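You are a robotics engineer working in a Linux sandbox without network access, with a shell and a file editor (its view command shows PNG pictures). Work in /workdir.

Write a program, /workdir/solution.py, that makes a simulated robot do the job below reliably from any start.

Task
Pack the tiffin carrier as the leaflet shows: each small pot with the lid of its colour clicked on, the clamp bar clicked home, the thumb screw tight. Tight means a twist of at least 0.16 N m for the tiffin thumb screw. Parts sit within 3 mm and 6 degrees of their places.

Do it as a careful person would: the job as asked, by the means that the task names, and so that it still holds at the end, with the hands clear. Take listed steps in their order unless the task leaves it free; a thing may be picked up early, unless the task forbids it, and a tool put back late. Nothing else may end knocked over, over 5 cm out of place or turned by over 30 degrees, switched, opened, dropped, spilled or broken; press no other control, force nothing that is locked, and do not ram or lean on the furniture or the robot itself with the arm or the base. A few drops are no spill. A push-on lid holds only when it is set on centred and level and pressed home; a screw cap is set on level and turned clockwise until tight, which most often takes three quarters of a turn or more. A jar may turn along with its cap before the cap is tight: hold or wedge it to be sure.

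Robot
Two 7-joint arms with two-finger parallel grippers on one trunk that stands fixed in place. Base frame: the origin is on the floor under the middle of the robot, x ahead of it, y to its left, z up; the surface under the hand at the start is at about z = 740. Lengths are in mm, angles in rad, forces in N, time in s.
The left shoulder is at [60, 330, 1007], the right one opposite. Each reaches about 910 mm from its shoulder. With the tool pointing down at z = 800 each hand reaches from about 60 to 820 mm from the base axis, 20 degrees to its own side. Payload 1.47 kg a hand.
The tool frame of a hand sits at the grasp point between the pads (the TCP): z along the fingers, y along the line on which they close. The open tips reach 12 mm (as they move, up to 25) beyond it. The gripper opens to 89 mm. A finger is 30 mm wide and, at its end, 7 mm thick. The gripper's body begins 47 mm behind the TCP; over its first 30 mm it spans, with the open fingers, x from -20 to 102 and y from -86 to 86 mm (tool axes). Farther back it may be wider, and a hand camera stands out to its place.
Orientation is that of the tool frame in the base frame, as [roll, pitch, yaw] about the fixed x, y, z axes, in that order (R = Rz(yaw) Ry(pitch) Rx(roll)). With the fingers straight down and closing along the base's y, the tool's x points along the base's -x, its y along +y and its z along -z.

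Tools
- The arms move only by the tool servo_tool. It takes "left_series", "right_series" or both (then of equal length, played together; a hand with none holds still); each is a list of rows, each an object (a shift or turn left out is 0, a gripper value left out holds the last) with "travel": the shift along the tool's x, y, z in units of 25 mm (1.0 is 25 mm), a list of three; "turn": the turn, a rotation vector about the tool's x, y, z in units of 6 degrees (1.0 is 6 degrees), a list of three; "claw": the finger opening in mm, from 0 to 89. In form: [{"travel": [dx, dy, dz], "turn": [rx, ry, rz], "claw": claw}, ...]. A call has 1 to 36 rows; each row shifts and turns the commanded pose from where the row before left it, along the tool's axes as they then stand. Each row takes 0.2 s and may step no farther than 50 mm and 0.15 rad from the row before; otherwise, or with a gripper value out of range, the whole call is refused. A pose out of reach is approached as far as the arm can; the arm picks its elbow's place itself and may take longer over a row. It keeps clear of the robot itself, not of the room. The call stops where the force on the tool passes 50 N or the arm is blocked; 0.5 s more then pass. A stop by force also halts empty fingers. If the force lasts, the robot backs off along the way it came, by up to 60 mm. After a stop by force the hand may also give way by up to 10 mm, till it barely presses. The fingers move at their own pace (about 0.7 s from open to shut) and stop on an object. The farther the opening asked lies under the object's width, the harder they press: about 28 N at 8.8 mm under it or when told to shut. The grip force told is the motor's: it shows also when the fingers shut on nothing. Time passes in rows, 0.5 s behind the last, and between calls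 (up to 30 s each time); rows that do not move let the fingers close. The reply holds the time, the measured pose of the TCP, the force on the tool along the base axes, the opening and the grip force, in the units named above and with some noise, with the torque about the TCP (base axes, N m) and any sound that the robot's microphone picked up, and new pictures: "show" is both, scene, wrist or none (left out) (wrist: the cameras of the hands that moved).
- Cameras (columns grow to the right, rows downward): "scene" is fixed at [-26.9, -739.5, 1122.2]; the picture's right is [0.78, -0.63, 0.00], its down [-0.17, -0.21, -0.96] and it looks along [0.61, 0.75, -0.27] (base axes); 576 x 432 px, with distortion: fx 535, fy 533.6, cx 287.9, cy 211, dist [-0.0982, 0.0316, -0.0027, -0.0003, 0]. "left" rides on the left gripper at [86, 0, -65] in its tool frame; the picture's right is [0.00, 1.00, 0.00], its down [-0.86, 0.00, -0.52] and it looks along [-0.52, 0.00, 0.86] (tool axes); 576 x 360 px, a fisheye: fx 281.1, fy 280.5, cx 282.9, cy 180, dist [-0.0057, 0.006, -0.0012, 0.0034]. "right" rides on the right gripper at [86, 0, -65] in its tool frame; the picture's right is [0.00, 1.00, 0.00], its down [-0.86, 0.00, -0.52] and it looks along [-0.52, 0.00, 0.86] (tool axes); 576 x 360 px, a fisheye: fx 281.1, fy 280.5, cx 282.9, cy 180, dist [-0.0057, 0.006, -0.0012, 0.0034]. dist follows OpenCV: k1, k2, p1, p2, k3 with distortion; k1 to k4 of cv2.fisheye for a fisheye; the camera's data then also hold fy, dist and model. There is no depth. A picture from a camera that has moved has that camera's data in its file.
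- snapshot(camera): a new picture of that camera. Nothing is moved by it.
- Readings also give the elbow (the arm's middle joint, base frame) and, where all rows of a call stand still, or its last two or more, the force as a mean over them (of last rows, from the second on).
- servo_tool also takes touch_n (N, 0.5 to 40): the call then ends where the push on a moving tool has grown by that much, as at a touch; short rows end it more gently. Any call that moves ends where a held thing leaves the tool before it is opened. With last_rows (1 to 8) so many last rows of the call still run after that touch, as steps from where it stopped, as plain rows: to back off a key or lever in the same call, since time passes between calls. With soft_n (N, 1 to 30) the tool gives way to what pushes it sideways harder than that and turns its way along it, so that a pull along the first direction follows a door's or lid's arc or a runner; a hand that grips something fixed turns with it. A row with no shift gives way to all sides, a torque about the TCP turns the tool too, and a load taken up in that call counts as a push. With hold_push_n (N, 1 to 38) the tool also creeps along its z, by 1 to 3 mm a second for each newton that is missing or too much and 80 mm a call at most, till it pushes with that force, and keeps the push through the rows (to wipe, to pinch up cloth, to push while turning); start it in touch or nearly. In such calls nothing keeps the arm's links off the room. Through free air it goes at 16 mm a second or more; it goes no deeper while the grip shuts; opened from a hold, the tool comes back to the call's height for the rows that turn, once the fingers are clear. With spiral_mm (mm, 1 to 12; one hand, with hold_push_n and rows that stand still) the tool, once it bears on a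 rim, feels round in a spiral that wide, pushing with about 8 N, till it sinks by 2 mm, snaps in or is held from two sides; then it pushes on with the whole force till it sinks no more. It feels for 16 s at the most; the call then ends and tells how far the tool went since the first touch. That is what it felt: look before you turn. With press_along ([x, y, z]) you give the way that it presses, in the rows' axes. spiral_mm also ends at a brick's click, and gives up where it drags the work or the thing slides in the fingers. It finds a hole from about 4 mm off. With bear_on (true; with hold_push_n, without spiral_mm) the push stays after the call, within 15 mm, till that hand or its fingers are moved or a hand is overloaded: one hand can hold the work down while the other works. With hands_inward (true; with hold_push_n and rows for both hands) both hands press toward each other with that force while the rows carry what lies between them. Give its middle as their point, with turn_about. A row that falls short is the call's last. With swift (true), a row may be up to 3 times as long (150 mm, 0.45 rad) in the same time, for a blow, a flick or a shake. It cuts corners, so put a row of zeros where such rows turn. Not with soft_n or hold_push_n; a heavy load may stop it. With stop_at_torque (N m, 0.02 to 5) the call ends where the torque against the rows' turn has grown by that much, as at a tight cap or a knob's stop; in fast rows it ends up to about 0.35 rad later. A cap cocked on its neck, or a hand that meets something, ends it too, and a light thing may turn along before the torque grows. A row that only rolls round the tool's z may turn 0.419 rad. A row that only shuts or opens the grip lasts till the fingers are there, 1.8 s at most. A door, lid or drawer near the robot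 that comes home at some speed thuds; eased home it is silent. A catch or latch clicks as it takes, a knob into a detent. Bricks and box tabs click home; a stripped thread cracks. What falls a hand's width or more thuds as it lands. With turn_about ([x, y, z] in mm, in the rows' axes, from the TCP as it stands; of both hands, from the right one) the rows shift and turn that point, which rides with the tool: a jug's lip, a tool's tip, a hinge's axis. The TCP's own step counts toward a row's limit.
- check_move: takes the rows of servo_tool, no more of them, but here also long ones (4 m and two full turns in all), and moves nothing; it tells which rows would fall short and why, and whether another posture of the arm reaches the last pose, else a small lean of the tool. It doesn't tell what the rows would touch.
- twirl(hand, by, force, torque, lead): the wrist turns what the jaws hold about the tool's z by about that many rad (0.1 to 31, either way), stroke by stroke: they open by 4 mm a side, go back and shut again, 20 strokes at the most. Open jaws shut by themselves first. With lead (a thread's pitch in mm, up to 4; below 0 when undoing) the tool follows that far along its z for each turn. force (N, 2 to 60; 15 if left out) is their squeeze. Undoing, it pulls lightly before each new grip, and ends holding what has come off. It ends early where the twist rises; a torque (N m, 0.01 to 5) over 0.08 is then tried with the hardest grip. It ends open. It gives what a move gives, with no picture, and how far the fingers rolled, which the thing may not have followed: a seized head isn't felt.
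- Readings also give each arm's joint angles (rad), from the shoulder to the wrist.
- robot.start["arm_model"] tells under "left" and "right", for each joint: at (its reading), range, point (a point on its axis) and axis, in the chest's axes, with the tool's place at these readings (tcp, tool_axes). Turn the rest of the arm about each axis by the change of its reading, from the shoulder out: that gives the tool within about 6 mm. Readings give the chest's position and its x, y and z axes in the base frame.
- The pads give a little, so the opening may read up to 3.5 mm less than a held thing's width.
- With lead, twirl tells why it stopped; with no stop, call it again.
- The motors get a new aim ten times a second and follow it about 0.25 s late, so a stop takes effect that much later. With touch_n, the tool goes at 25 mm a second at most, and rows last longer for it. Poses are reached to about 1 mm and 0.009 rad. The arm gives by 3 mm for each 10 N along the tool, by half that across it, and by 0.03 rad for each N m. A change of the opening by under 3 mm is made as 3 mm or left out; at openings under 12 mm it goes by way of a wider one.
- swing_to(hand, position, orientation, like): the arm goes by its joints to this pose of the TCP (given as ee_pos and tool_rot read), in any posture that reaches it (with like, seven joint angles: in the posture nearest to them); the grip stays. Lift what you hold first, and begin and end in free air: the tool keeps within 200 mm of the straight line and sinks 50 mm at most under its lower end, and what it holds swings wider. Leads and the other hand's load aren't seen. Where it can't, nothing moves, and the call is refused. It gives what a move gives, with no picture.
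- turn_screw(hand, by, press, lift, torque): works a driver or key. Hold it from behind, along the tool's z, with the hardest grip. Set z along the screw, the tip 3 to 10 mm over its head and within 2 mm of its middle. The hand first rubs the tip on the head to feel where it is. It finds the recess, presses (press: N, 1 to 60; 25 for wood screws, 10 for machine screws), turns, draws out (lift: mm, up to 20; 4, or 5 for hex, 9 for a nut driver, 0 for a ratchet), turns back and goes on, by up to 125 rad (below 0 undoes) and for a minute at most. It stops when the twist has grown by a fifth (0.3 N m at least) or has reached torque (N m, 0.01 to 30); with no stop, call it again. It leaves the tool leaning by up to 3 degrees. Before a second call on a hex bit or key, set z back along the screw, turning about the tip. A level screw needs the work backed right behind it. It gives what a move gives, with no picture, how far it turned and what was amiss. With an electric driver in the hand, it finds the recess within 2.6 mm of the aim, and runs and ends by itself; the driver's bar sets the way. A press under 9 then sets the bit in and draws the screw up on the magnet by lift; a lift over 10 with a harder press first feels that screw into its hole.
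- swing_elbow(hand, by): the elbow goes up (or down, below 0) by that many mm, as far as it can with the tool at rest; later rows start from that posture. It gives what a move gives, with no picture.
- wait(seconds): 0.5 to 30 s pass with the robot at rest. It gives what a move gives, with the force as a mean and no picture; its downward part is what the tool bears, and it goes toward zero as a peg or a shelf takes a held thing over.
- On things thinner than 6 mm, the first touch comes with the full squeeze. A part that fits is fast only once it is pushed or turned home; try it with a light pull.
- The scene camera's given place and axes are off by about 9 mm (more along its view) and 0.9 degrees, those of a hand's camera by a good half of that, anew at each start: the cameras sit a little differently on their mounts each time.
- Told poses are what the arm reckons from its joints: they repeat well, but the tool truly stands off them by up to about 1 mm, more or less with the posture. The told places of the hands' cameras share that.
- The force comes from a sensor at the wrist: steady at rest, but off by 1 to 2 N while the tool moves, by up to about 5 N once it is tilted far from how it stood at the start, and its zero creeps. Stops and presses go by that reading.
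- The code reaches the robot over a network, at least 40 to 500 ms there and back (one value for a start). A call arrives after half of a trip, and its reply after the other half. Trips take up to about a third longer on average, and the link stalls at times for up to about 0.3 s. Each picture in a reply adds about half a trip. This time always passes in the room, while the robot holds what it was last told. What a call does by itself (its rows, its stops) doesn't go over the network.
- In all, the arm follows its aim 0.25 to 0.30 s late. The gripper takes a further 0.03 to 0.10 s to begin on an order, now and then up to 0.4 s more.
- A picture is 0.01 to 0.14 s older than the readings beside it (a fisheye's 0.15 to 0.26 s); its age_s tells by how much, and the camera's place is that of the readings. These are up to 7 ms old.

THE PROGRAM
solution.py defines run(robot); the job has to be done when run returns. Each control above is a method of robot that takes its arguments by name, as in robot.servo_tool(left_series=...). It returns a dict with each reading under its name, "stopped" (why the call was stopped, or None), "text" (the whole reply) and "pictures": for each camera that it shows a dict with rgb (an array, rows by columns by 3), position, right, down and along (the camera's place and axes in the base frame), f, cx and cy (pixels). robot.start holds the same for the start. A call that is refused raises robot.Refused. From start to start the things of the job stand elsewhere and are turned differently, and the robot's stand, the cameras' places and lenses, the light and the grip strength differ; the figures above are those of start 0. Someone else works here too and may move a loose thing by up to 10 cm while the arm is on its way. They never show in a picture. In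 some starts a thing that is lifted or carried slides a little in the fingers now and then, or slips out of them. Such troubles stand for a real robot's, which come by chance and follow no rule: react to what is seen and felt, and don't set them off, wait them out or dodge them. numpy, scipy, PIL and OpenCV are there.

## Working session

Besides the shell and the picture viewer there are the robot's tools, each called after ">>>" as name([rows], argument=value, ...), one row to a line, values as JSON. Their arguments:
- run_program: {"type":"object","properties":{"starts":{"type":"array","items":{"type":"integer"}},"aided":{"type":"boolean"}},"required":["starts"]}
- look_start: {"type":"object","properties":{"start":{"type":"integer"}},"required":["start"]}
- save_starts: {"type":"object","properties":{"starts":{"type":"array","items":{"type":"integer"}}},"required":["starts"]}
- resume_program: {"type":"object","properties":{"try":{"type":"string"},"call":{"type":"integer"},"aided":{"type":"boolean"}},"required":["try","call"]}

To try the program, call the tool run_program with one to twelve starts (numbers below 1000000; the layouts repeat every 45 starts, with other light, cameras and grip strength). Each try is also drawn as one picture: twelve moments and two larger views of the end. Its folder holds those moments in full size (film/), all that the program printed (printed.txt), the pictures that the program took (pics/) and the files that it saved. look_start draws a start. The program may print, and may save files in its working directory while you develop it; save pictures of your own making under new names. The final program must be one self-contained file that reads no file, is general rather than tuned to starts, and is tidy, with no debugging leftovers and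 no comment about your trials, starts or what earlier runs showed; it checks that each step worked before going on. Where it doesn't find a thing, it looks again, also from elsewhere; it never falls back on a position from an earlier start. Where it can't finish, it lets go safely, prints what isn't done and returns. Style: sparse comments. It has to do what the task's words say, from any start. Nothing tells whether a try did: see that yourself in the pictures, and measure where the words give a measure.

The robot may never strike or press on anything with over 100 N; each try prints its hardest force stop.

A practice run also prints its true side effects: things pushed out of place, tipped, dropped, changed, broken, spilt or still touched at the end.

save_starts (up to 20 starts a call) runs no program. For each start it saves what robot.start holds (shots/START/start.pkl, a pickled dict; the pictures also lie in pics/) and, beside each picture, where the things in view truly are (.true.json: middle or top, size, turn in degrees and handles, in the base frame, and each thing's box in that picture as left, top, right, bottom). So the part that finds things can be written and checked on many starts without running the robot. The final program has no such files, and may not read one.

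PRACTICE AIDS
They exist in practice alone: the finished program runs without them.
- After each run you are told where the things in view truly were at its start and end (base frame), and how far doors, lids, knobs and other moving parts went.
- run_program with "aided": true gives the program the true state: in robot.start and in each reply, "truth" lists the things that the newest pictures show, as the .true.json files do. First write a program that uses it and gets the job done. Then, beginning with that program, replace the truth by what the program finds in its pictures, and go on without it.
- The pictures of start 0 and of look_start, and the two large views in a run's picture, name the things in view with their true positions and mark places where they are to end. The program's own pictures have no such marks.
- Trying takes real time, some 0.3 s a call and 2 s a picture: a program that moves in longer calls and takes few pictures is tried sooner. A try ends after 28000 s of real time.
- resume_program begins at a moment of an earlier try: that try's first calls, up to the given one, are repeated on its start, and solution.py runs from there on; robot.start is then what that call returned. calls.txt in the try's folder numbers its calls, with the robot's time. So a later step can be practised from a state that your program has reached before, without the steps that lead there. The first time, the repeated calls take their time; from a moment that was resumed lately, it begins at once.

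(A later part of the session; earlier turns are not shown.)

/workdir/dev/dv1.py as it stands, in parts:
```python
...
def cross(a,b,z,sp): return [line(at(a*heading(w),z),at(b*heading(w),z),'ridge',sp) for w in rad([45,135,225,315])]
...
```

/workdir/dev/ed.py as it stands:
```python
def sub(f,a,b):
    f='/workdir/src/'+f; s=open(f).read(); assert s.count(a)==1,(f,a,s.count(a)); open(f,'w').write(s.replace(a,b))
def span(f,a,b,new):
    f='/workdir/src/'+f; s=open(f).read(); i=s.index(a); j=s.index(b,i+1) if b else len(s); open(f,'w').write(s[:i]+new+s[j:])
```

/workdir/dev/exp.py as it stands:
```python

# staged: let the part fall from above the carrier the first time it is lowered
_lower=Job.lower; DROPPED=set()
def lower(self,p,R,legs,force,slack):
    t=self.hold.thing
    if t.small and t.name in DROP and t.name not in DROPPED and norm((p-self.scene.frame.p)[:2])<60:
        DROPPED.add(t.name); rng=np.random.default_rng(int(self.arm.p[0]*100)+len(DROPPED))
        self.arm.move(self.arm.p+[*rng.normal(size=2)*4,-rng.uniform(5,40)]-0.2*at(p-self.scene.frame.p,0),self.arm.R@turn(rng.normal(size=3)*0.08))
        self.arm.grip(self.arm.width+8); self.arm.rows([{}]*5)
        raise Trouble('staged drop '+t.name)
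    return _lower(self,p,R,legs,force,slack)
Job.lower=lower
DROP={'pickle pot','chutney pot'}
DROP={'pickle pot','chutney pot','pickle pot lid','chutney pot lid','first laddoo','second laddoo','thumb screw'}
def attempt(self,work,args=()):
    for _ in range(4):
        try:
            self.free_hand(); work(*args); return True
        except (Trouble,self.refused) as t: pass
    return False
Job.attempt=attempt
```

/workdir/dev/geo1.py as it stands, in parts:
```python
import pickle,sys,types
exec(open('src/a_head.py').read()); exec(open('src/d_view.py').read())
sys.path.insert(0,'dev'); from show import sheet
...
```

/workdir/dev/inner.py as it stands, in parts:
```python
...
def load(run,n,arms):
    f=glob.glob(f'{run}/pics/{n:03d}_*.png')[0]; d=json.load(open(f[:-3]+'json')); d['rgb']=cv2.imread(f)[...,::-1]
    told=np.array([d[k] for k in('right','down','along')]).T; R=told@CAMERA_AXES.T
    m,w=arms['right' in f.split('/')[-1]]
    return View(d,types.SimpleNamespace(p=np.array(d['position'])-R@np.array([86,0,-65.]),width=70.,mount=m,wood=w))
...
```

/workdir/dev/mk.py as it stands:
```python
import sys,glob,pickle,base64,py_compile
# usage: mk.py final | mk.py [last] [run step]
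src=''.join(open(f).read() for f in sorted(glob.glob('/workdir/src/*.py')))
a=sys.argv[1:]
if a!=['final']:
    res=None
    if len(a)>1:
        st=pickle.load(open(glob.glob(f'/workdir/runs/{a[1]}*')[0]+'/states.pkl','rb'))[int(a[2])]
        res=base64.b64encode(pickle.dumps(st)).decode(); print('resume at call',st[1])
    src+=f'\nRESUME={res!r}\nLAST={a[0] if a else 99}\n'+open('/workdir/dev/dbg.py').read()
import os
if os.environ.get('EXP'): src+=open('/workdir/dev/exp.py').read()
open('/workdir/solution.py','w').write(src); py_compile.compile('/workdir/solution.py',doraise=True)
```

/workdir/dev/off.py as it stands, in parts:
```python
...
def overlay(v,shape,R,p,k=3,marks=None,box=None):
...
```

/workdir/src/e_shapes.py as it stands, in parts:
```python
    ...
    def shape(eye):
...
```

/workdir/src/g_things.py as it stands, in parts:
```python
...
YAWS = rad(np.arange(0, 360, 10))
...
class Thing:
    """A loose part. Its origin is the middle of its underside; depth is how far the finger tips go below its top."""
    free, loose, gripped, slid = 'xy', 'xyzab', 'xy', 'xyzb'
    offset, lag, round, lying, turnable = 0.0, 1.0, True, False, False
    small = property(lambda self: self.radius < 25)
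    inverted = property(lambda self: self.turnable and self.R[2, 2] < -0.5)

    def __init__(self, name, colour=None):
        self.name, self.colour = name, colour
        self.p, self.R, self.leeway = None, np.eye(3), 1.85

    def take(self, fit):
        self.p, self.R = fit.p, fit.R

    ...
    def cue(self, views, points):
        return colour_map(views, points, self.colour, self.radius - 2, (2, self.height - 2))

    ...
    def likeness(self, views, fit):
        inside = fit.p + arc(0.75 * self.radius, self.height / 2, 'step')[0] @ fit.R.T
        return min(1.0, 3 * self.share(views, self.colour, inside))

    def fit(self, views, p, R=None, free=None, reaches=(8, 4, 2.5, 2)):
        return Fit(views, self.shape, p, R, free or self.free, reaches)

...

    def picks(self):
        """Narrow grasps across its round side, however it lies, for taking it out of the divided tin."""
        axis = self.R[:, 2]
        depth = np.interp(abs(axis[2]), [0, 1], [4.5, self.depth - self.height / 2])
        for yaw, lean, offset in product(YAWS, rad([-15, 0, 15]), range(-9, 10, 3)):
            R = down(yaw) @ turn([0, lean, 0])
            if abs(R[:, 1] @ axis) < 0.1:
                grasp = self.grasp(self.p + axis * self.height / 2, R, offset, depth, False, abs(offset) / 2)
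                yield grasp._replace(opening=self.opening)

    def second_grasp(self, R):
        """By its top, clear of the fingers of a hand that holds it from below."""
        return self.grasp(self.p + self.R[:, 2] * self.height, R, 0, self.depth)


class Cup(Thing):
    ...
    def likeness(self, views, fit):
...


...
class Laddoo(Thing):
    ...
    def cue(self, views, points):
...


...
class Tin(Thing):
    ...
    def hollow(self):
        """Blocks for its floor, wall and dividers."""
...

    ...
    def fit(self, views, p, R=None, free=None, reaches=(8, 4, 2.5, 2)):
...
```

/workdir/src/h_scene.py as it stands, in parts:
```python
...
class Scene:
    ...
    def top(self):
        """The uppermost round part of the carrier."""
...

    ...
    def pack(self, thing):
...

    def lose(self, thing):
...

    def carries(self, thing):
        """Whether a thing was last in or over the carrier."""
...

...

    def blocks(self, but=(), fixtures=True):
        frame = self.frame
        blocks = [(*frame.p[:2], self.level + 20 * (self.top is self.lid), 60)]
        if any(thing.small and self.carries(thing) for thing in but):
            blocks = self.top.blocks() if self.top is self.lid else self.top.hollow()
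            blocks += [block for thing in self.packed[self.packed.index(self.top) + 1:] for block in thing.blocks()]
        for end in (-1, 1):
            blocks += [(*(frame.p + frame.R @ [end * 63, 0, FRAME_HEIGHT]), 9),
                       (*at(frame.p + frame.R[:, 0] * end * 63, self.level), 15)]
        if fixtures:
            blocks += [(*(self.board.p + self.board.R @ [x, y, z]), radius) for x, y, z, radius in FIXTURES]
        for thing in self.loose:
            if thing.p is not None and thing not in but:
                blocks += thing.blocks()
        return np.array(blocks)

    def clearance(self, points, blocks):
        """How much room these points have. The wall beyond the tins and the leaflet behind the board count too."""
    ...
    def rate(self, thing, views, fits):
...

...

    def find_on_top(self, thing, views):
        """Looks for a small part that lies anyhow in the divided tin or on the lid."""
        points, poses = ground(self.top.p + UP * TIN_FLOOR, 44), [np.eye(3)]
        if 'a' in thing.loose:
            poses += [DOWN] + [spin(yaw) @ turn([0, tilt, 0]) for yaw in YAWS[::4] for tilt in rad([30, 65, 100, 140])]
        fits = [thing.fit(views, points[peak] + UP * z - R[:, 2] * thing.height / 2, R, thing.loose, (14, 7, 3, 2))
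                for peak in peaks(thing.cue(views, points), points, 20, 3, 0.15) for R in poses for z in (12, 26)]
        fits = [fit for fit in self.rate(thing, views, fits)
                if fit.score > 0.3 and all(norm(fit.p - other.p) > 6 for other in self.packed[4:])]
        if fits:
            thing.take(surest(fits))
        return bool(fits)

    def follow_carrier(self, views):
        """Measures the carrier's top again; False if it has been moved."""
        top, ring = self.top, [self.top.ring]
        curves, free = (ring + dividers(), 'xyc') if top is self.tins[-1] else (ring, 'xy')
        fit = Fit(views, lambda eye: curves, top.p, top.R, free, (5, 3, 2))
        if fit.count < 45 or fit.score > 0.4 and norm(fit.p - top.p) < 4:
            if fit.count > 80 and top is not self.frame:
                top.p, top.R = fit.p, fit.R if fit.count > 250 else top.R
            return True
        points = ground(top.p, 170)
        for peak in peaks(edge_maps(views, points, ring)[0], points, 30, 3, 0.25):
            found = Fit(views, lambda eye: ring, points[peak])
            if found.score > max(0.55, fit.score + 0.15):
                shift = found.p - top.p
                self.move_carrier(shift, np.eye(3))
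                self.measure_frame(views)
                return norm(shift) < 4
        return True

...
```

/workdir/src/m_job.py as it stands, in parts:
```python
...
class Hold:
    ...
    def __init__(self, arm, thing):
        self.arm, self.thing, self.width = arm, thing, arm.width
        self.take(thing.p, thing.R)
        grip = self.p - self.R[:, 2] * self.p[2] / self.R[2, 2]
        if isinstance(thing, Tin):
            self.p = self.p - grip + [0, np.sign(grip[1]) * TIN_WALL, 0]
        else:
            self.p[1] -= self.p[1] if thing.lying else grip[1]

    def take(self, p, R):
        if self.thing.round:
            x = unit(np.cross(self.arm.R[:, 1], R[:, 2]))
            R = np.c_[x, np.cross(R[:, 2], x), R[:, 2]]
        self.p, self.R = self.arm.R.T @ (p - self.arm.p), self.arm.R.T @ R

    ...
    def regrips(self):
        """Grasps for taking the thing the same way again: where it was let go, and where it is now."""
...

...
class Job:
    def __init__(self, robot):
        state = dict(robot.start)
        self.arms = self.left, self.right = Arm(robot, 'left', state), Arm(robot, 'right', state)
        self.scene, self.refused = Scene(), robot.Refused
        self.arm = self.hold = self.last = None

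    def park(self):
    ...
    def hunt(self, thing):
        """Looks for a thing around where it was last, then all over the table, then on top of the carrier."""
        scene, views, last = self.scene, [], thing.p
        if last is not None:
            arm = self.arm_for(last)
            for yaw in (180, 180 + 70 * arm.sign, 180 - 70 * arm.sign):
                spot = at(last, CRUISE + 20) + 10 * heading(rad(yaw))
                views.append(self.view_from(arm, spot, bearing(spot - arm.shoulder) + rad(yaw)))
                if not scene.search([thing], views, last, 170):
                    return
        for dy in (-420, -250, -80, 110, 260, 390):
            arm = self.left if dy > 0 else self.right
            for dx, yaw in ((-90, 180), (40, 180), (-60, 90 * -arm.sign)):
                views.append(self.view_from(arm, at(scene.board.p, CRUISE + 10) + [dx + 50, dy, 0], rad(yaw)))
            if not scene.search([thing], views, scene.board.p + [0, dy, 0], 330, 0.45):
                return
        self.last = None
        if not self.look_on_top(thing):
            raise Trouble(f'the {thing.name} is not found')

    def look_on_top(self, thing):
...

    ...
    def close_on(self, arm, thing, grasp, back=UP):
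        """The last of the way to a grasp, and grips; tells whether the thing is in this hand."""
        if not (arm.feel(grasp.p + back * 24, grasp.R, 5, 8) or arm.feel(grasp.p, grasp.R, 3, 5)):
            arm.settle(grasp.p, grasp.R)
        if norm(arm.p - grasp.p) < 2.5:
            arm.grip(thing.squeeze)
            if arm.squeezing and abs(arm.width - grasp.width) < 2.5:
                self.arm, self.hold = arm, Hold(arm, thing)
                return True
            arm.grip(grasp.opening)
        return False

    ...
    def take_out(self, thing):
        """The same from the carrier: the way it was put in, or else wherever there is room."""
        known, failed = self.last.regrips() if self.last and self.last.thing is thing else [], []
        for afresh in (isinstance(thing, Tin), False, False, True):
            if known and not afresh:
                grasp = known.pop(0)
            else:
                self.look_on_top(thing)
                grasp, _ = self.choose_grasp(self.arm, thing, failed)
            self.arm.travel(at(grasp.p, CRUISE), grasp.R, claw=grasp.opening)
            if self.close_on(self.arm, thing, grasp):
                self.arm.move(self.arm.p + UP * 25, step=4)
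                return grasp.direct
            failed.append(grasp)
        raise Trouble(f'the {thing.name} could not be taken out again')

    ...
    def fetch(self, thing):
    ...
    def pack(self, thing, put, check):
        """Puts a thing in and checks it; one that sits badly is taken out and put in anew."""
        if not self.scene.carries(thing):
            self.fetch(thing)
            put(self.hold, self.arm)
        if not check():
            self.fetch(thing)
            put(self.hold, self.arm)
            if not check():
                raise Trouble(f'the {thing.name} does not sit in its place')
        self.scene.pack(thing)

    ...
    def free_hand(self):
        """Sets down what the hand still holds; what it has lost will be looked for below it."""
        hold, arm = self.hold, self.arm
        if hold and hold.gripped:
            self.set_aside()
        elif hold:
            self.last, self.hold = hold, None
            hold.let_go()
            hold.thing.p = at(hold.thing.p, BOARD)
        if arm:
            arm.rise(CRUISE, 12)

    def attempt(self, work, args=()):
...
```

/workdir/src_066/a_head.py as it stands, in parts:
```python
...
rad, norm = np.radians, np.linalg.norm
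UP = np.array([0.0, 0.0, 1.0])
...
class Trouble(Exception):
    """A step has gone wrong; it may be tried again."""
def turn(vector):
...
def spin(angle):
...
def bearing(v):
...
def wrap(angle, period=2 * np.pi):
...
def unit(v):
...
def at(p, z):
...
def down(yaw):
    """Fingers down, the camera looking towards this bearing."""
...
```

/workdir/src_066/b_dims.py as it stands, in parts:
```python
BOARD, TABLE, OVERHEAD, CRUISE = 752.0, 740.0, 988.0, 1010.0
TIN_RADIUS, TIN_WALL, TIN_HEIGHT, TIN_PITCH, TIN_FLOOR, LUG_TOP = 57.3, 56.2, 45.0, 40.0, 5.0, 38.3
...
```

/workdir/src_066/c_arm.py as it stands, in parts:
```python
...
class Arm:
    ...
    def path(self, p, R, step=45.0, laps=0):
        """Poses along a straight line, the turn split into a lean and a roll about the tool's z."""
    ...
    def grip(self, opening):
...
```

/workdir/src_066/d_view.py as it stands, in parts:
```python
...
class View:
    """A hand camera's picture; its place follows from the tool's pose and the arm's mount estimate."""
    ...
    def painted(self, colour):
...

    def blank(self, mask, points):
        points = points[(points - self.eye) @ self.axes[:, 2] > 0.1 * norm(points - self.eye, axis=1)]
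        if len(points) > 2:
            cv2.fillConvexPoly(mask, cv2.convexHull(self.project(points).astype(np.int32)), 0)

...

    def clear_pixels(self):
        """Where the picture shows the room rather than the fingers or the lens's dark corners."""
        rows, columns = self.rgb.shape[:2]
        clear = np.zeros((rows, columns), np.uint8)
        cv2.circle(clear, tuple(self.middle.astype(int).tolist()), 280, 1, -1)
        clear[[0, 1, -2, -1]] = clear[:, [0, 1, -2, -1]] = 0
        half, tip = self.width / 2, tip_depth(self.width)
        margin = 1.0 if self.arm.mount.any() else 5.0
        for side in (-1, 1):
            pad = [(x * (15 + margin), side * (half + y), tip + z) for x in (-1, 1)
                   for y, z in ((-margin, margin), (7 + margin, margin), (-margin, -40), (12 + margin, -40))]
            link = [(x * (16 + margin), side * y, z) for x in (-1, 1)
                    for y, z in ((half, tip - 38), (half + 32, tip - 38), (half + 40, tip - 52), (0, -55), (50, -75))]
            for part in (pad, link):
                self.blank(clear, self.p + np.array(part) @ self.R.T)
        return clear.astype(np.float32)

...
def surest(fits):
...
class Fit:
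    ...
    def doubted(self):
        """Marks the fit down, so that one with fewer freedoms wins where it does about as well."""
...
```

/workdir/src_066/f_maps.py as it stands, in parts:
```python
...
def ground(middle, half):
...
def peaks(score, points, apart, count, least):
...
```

View /workdir/dev/a.png

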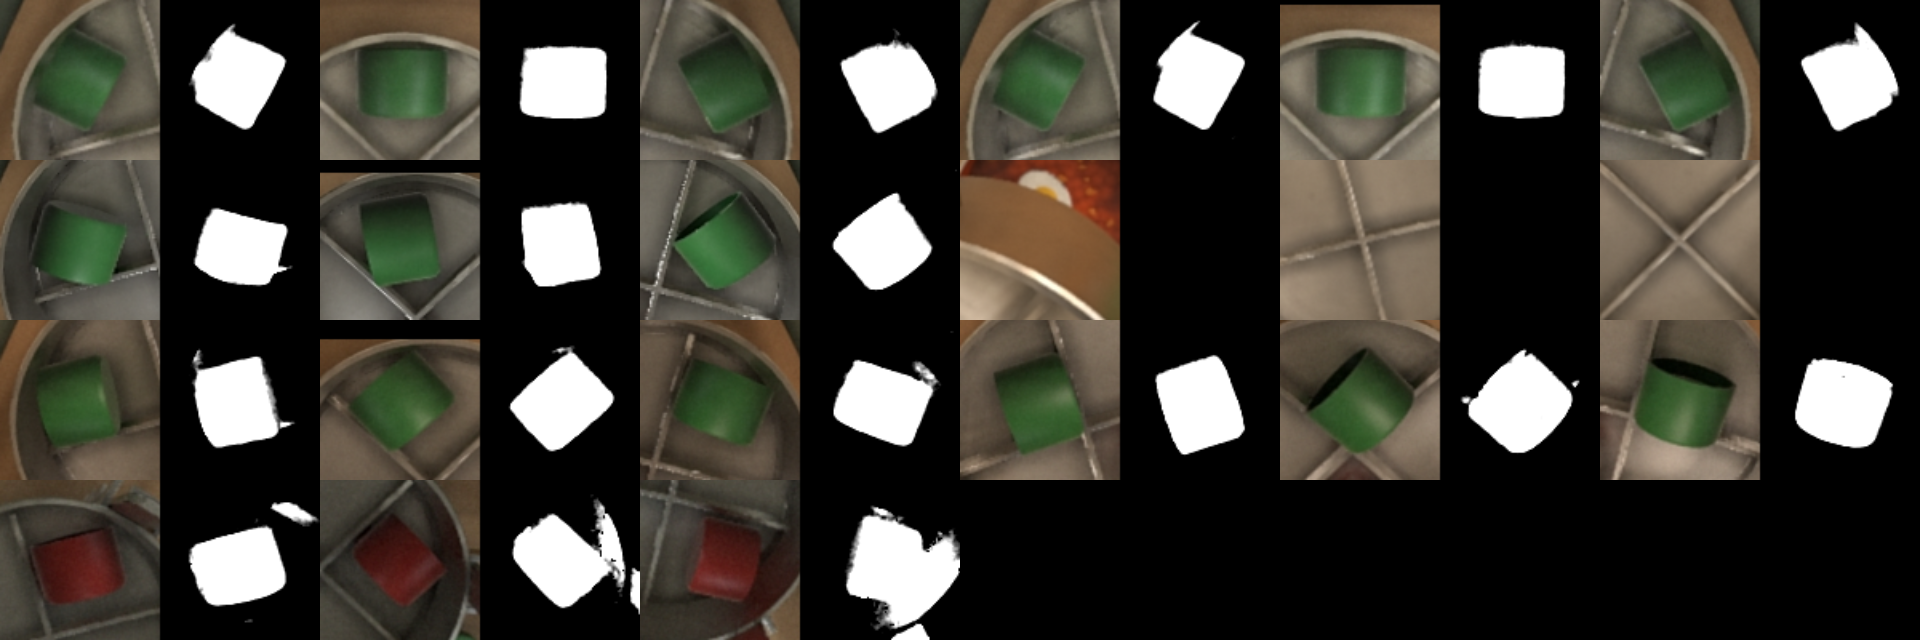

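```bash
cd /workdir && python3 - <<'E'
import sys; sys.path.insert(0,'dev')
from ed import *
span('g_things.py','''    def picks(self):''','''    def second_grasp''','''    def picks(self):
        """Narrow grasps for taking it out of the divided tin: across its round side or, if it lies, by its ends."""
        axis = self.R[:, 2]
        middle, offsets = self.p + axis * self.height / 2, np.linspace(-1, 1, 9) * (15 if self.lying else 10)
        depth = np.interp(abs(axis[2]), [0, 1], [4.5, self.depth - self.height / 2])
        for yaw, lean, offset, gap in product(bearing(axis) + YAWS, rad([-15, 0, 15]), offsets, (0, 4)):
            R = down(yaw) @ turn([0, lean, 0])
            along = abs(R[:, 1] @ axis)
            if not 0.1 < along < 0.99:
                width = self.height if along > 0.5 else self.width
                grasp = self.grasp(middle, R, offset, depth, False, abs(offset) / 2 - 2.5 * gap, width)
                yield grasp._replace(opening=self.opening - self.width + width + gap)

''')
sub('m_job.py','arm.grip(thing.squeeze)','arm.grip(thing.squeeze - thing.width + grasp.width)')
sub('m_job.py','self.p[1] -= self.p[1] if thing.lying else grip[1]','self.p[1] -= self.p[1] + self.R[1, 2] * thing.height / 2 if thing.lying else grip[1]')
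sub('m_job.py','''            x = unit(np.cross(self.arm.R[:, 1], R[:, 2]))
''','''            by_ends = abs(self.arm.R[:, 1] @ R[:, 2]) > 0.9
            x = unit(np.cross(self.arm.R[:, 0 if by_ends else 1], R[:, 2]))
''')
span('h_scene.py','''        fits = [fit for fit in self.rate(thing, views, fits)
''','''    def follow_carrier(self''','''        fits = [fit for fit in fits if fit.score > 0.35 and thing.likeness(views, fit) > 0.3
                and all(norm(fit.p - other.p) > 6 for other in self.packed)]
        if fits:
            best = surest(fits)
            thing.take(surest(self.rate(thing, views, [fit for fit in fits if fit.score > best.score - 0.12
                                                       and abs(fit.R[:, 2] @ best.R[:, 2]) > 0.95])))
        return bool(fits)

''')
sub('m_job.py','''        if not self.scene.carries(thing):
            self.fetch(thing)
''','''        if not self.scene.carries(thing) or thing.toppled:
            self.fetch(thing)
''')
sub('g_things.py','''    inverted = property(''','''    toppled = property(lambda self: self.small and self.R[2, 2] < 0.95)
    inverted = property(''')
sub('m_job.py','''            hold.thing.p = at(hold.thing.p, BOARD)
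''','''            hold.thing.p = at(hold.thing.p, BOARD)
            if self.scene.carries(hold.thing):
                self.look_on_top(hold.thing)
''')
sub('m_job.py','''        self.last = None
        if not self.look_on_top(thing):''','''        if not self.look_on_top(thing):''')
sub('m_job.py','''        known, failed = self.last.regrips() if self.last and self.last.thing is thing else [], []
''','''        known, failed = self.last.regrips() if self.last and self.last.thing is thing and not thing.toppled else [], []
''')
E
cat > dev/top3.py <<'E'
from t1 import *
D=pickle.load(open('dev/top.pkl','rb')); ims=[]
for d in D:
    if 'tin' in d['name']: continue
    V=[]
    for s in d['shots']:
        v=View(s['pic'],types.SimpleNamespace(p=s['p'],width=s['w'],mount=s['mount'],wood=s['wood'],side=s['side'])); v.raw=s['pic']['rgb']; V.append(v)
    sc=Scene(); t=d['T']['divided tin']
    for tin in sc.tins: tin.p=np.array(t['centre'])-UP*21.7; tin.R=spin(rad(t['yaw'])); sc.pack(tin)
    sc.frame.p=at(t['centre'],BOARD)
    th={x.name:x for x in sc.loose}[d['name']]; th.take=lambda f:(Thing.take(th,f),print('   score %.2f like %.2f'%(f.score,th.likeness(V,f))))
    ok=sc.find_on_top(th,V)
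    if ok:
        print(d['run'],d['name'],th.p+th.R[:,2]*th.height/2-d['t']['centre'],'tilt %.0f/%d'%(np.degrees(np.arccos(th.R[2,2])),d['t']['tilt']),'yaw %.0f/%d'%(np.degrees(wrap(bearing(th.R[:,2])-np.pi/2)),d['t']['yaw']))
        ims+=[overlay(v,th.shape,th.R,th.p,k=3,box=300) for v in V]
    else: print(d['run'],d['name'],'none')
ims+=[0*ims[0]]*(-len(ims)%6)
cv2.imwrite('dev/a.png',np.vstack([np.hstack(ims[i:i+6]) for i in range(0,len(ims),6)])[...,::-1])
E
python3 dev/top3.py
```

```text
   score 0.25 like 0.70
068_start79 chutney pot [ 3.94 -1.32  1.58] tilt 107/90 yaw 87/90
   score 0.33 like 0.70
068_start79 chutney pot [ 3.21 -0.29  0.95] tilt 103/90 yaw 88/89
   score 0.36 like 0.70
068_start81 chutney pot [0.83 0.99 2.26] tilt 83/90 yaw 14/-169
   score 0.25 like 0.70
068_start86 chutney pot [ 0.32 -0.42  0.54] tilt 84/90 yaw -51/130
   score 0.39 like 0.70
068_start86 chutney pot [-0.06 -0.33 -0.01] tilt 82/83 yaw -43/155
   score 0.35 like 0.70
068_start88 pickle pot [0.76 2.16 1.98] tilt 87/90 yaw -133/46
```

View /workdir/dev/a.png

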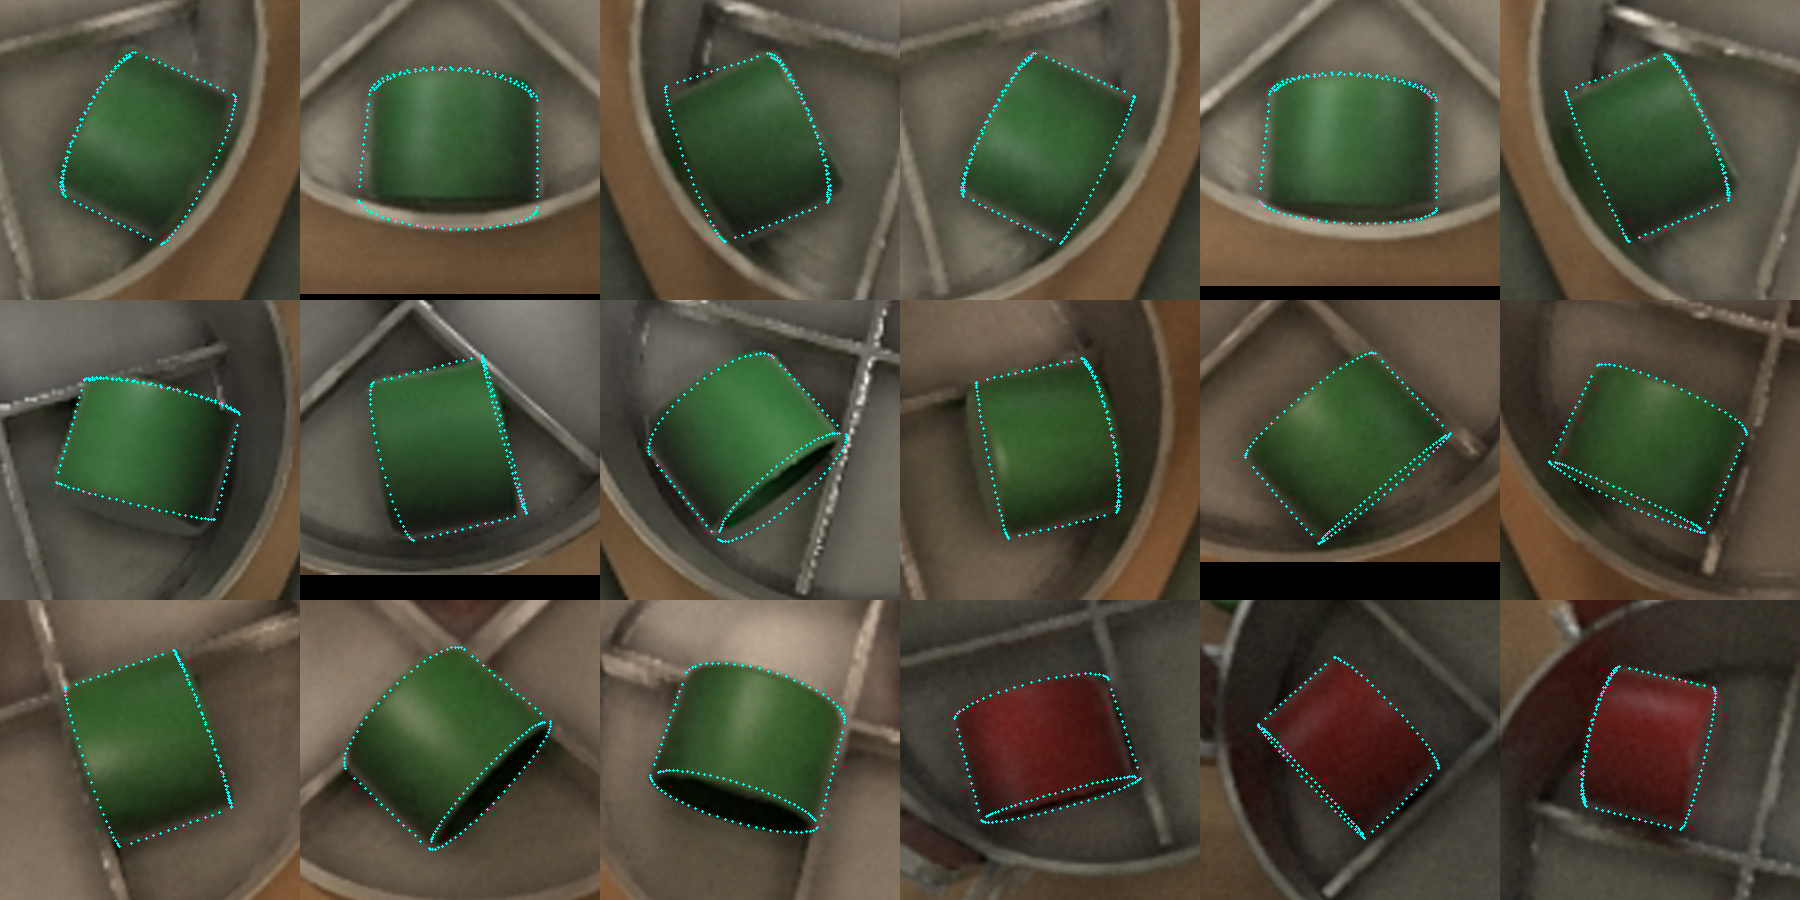

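```bash
cd /workdir && python3 - <<'E'
import sys; sys.path.insert(0,'dev')
from ed import *
sub('d_view.py','''    def blank(self''','''    def stencil(self, colour):
        """This view with nothing in it but the patches of one colour."""
        view = copy.copy(self)
        view.colour = cv2.GaussianBlur(self.painted(colour), (0, 0), 0.8)[..., None] * np.float32([0, 40, 0])
        return view

    def blank(self''')
E
for m in a b; do
cp src/h_scene.py /tmp/h_keep.py
python3 - $m <<'E'
import sys; sys.path.insert(0,'dev')
from ed import *
m=sys.argv[1]
sub('h_scene.py','        fits = [thing.fit(views, points[peak] + UP * z','        st = [view.stencil(thing.colour) for view in views]'+(' + views' if m=='b' else '')+'\n        fits = [thing.fit(st, points[peak] + UP * z')
E
python3 dev/top3.py; cp /tmp/h_keep.py src/h_scene.py; done
```

```text
068_start79 chutney pot none
068_start79 chutney pot none
   score 0.25 like 0.70
068_start81 chutney pot [ 0.12  1.06 -3.09] tilt 79/90 yaw -167/-169
   score 0.25 like 0.70
068_start86 chutney pot [-0.14 -0.31 -1.41] tilt 82/90 yaw -48/130
   score 0.29 like 0.70
068_start86 chutney pot [-0.71 -0.47 -1.8 ] tilt 82/83 yaw -43/155
   score 0.28 like 0.70
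068_start88 pickle pot [0.27 2.33 3.52] tilt 87/90 yaw -132/46
068_start79 chutney pot none
   score 0.27 like 0.70
068_start79 chutney pot [ 1.79 -0.03 -0.92] tilt 96/90 yaw 88/89
   score 0.28 like 0.70
068_start81 chutney pot [0.61 2.26 2.87] tilt 98/90 yaw -169/-169
068_start86 chutney pot none
   score 0.33 like 0.70
068_start86 chutney pot [-0.37 -0.28 -0.94] tilt 82/83 yaw -43/155
   score 0.28 like 0.70
068_start88 pickle pot [0.57 2.17 2.34] tilt 87/90 yaw -133/46
```

```bash
cd /workdir && python3 - <<'E'
import sys; sys.path.insert(0,'dev')
from ed import *
span('d_view.py','''    def stencil(self''','''    def blank(self''','')
span('h_scene.py','''    def find_on_top(self''','''    def follow_carrier(self''','''    def find_on_top(self, thing, views):
        """Looks for a small part in the divided tin or on the lid: resting on the floor, or leaning anyhow."""
        points, fits = ground(self.top.p + UP * TIN_FLOOR, 44), []
        tilts = [(tilt, yaw) for tilt in rad([45, 90, 135]) for yaw in YAWS[::4] if 'a' in thing.loose]
        for peak in peaks(thing.cue(views, points), points, 20, 3, 0.15):
            for tilt, yaw in [(0, 0)] + [(np.pi, 0)] * thing.turnable + tilts:
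                R = spin(yaw) @ turn([0, tilt, 0])
                height = thing.radius * np.sin(tilt) + thing.height / 2 * abs(np.cos(tilt))
                p = points[peak] + UP * height - R[:, 2] * thing.height / 2
                fits.append(thing.fit(views, p, R, 'xyc', (14, 7, 3, 2)))
                fits += [thing.fit(views, p + UP * z, R, thing.loose, (14, 7, 3, 2)).doubted() for z in (0, 14)]
        for fit in fits:
            fit.score *= max(thing.likeness(views, fit), 0) ** 0.3
        fits = [fit for fit in fits if fit.score > 0.25 and all(norm(fit.p - other.p) > 6 for other in self.packed)]
        if fits:
            thing.take(surest(fits))
        return bool(fits)

''')
E
time python3 dev/top3.py
```

```text
   score 0.31 like 0.70
068_start79 chutney pot [ 1.33 -1.36 12.19] tilt 102/90 yaw -91/90
   score 0.31 like 0.70
068_start79 chutney pot [ 0.75 -0.38  0.3 ] tilt 90/90 yaw 90/89
   score 0.41 like 0.70
068_start81 chutney pot [ 1.23 -0.65  0.3 ] tilt 90/90 yaw 11/-169
   score 0.30 like 0.70
068_start86 chutney pot [1.3  0.43 0.3 ] tilt 90/90 yaw 130/130
   score 0.34 like 0.70
068_start86 chutney pot [-2.4  -1.64 -3.7 ] tilt 90/83 yaw -44/155
   score 0.42 like 0.70
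068_start88 pickle pot [0.73 2.19 2.01] tilt 87/90 yaw -132/46
real	0m27.295s
user	0m27.429s
sys	0m0.088s
```

```bash
cd /workdir && python3 - <<'E'
import sys; sys.path.insert(0,'dev')
from ed import *
sub('d_view.py','''    def clear_pixels(self''','''    def overlap(self, colour, points):
        """How well the body that spans these points coincides with a patch of this colour."""
        outside = np.ones_like(self.clear)
        self.blank(outside, points)
        paint, body = self.painted(colour) * cv2.dilate(1 - outside, np.ones((15, 15))), 1 - outside
        return (paint * body).sum() / (np.maximum(paint, body).sum() + 1)

    def clear_pixels(self''')
sub('h_scene.py','''            fit.score *= max(thing.likeness(views, fit), 0) ** 0.3
''','''            outlines = [np.vstack([curve[0] for curve in thing.shape((view.eye - fit.p) @ fit.R)]) for view in views]
            fit.score = 0.2 * fit.score + 0.03 * thing.likeness(views, fit) + np.mean(
                [view.overlap(thing.colour, fit.p + outline @ fit.R.T) for view, outline in zip(views, outlines)])
''')
E
time python3 dev/top3.py
```

```text
   score 0.90 like 0.70
068_start79 chutney pot [-0.84 -0.79 -0.45] tilt 93/90 yaw -91/90
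   score 0.90 like 0.70
068_start79 chutney pot [ 0.75 -0.38  0.3 ] tilt 90/90 yaw 90/89
   score 0.93 like 0.70
068_start81 chutney pot [ 1.23 -0.65  0.3 ] tilt 90/90 yaw 11/-169
   score 0.96 like 0.70
068_start86 chutney pot [ 0.5  -0.67  1.46] tilt 84/90 yaw -50/130
   score 0.95 like 0.70
068_start86 chutney pot [1.7  1.81 0.04] tilt 106/83 yaw 135/155
   score 0.95 like 0.70
068_start88 pickle pot [0.73 2.19 2.01] tilt 87/90 yaw -132/46
real	0m35.416s
user	0m35.369s
sys	0m0.118s
```

```bash
cd /workdir && python3 - <<'E'
import sys; sys.path.insert(0,'dev')
from ed import *
span('d_view.py','''    def overlap(self''','''    def clear_pixels(self''','''    def overlap(self, colour, shape, p, R):
        """How well a shape at this pose coincides with a patch of this colour."""
        outside = np.ones_like(self.clear)
        self.blank(outside, p + np.vstack([curve[0] for curve in shape((self.eye - p) @ R)]) @ R.T)
        body = 1 - outside
        paint = self.painted(colour) * cv2.dilate(body, np.ones((15, 15)))
        return (paint * body).sum() / (np.maximum(paint, body).sum() + 1)

''')
span('h_scene.py','''        for fit in fits:
            outlines''','''    def follow_carrier(self''','''        blocks = np.array(self.top_blocks())
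        for fit in fits:
            overlap = np.mean([view.overlap(thing.colour, thing.shape, fit.p, fit.R) for view in views])
            free = self.clearance((fit.p + fit.R[:, 2] * thing.height / 2)[None], blocks) > 2
            fit.score = free * (overlap + 0.4 * fit.score + 0.1 * thing.likeness(views, fit))
        found = any(fit.score > 0.75 for fit in fits)
        if found:
            thing.take(surest(fits))
        return found

''')
span('h_scene.py','''    def blocks(self, but''','''        for end in (-1, 1):
            blocks += [(*(frame.p''','''    def top_blocks(self):
        """The divided tin or the lid in detail, with what it bears."""
        borne = [block for thing in self.packed[self.packed.index(self.top) + 1:] for block in thing.blocks()]
        return borne + (self.top.blocks() if self.top is self.lid else self.top.hollow())

    def blocks(self, but=(), fixtures=True):
        frame = self.frame
        blocks = [(*frame.p[:2], self.level + 20 * (self.top is self.lid), 60)]
        if any(thing.small and self.carries(thing) for thing in but):
            blocks = self.top_blocks()
''')
sub('m_job.py','''        raise Trouble(f'the {thing.name} could not be taken out again')''','''        if thing.small:
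            self.scene.lose(thing)
        raise Trouble(f'the {thing.name} could not be taken out again')''')
E
sed -i 's/^    sc.frame.p=at(t\[.centre.\],BOARD)/&; sc.board=Fit([],board_shape,sc.frame.p-[50,0,0],spin(-np.pi\/2))/' dev/top3.py; time python3 dev/top3.py
```

```text
   score 1.01 like 0.70
068_start79 chutney pot [ 0.66 -0.14  0.3 ] tilt 90/90 yaw 88/90
   score 1.01 like 0.70
068_start79 chutney pot [ 0.75 -0.38  0.3 ] tilt 90/90 yaw 90/89
   score 1.07 like 0.70
068_start81 chutney pot [ 1.23 -0.65  0.3 ] tilt 90/90 yaw 11/-169
   score 1.07 like 0.70
068_start86 chutney pot [ 0.5  -0.67  1.46] tilt 84/90 yaw -50/130
   score 1.07 like 0.70
068_start86 chutney pot [1.74 1.78 0.18] tilt 106/83 yaw 136/155
   score 1.09 like 0.70
068_start88 pickle pot [0.73 2.19 2.01] tilt 87/90 yaw -132/46
real	0m35.537s
user	0m35.446s
sys	0m0.159s
```

```bash
cd /workdir && cat >> dev/exp.py <<'E'
_run2=run
def run(robot):
    global DROP
    k=int(robot.start['left_ee_pos'][0]*10)%4
    DROP=[{'pickle pot','chutney pot','thumb screw'},{'pickle pot','chutney pot','first laddoo','second laddoo'},{'pickle pot lid','chutney pot lid'},{'second laddoo','thumb screw','chutney pot'}][k]
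    print(DROP); _run2(robot)
E
awk 'length>120' src/*.py; EXP=1 python3 dev/mk.py
```

```text
(no output)
```

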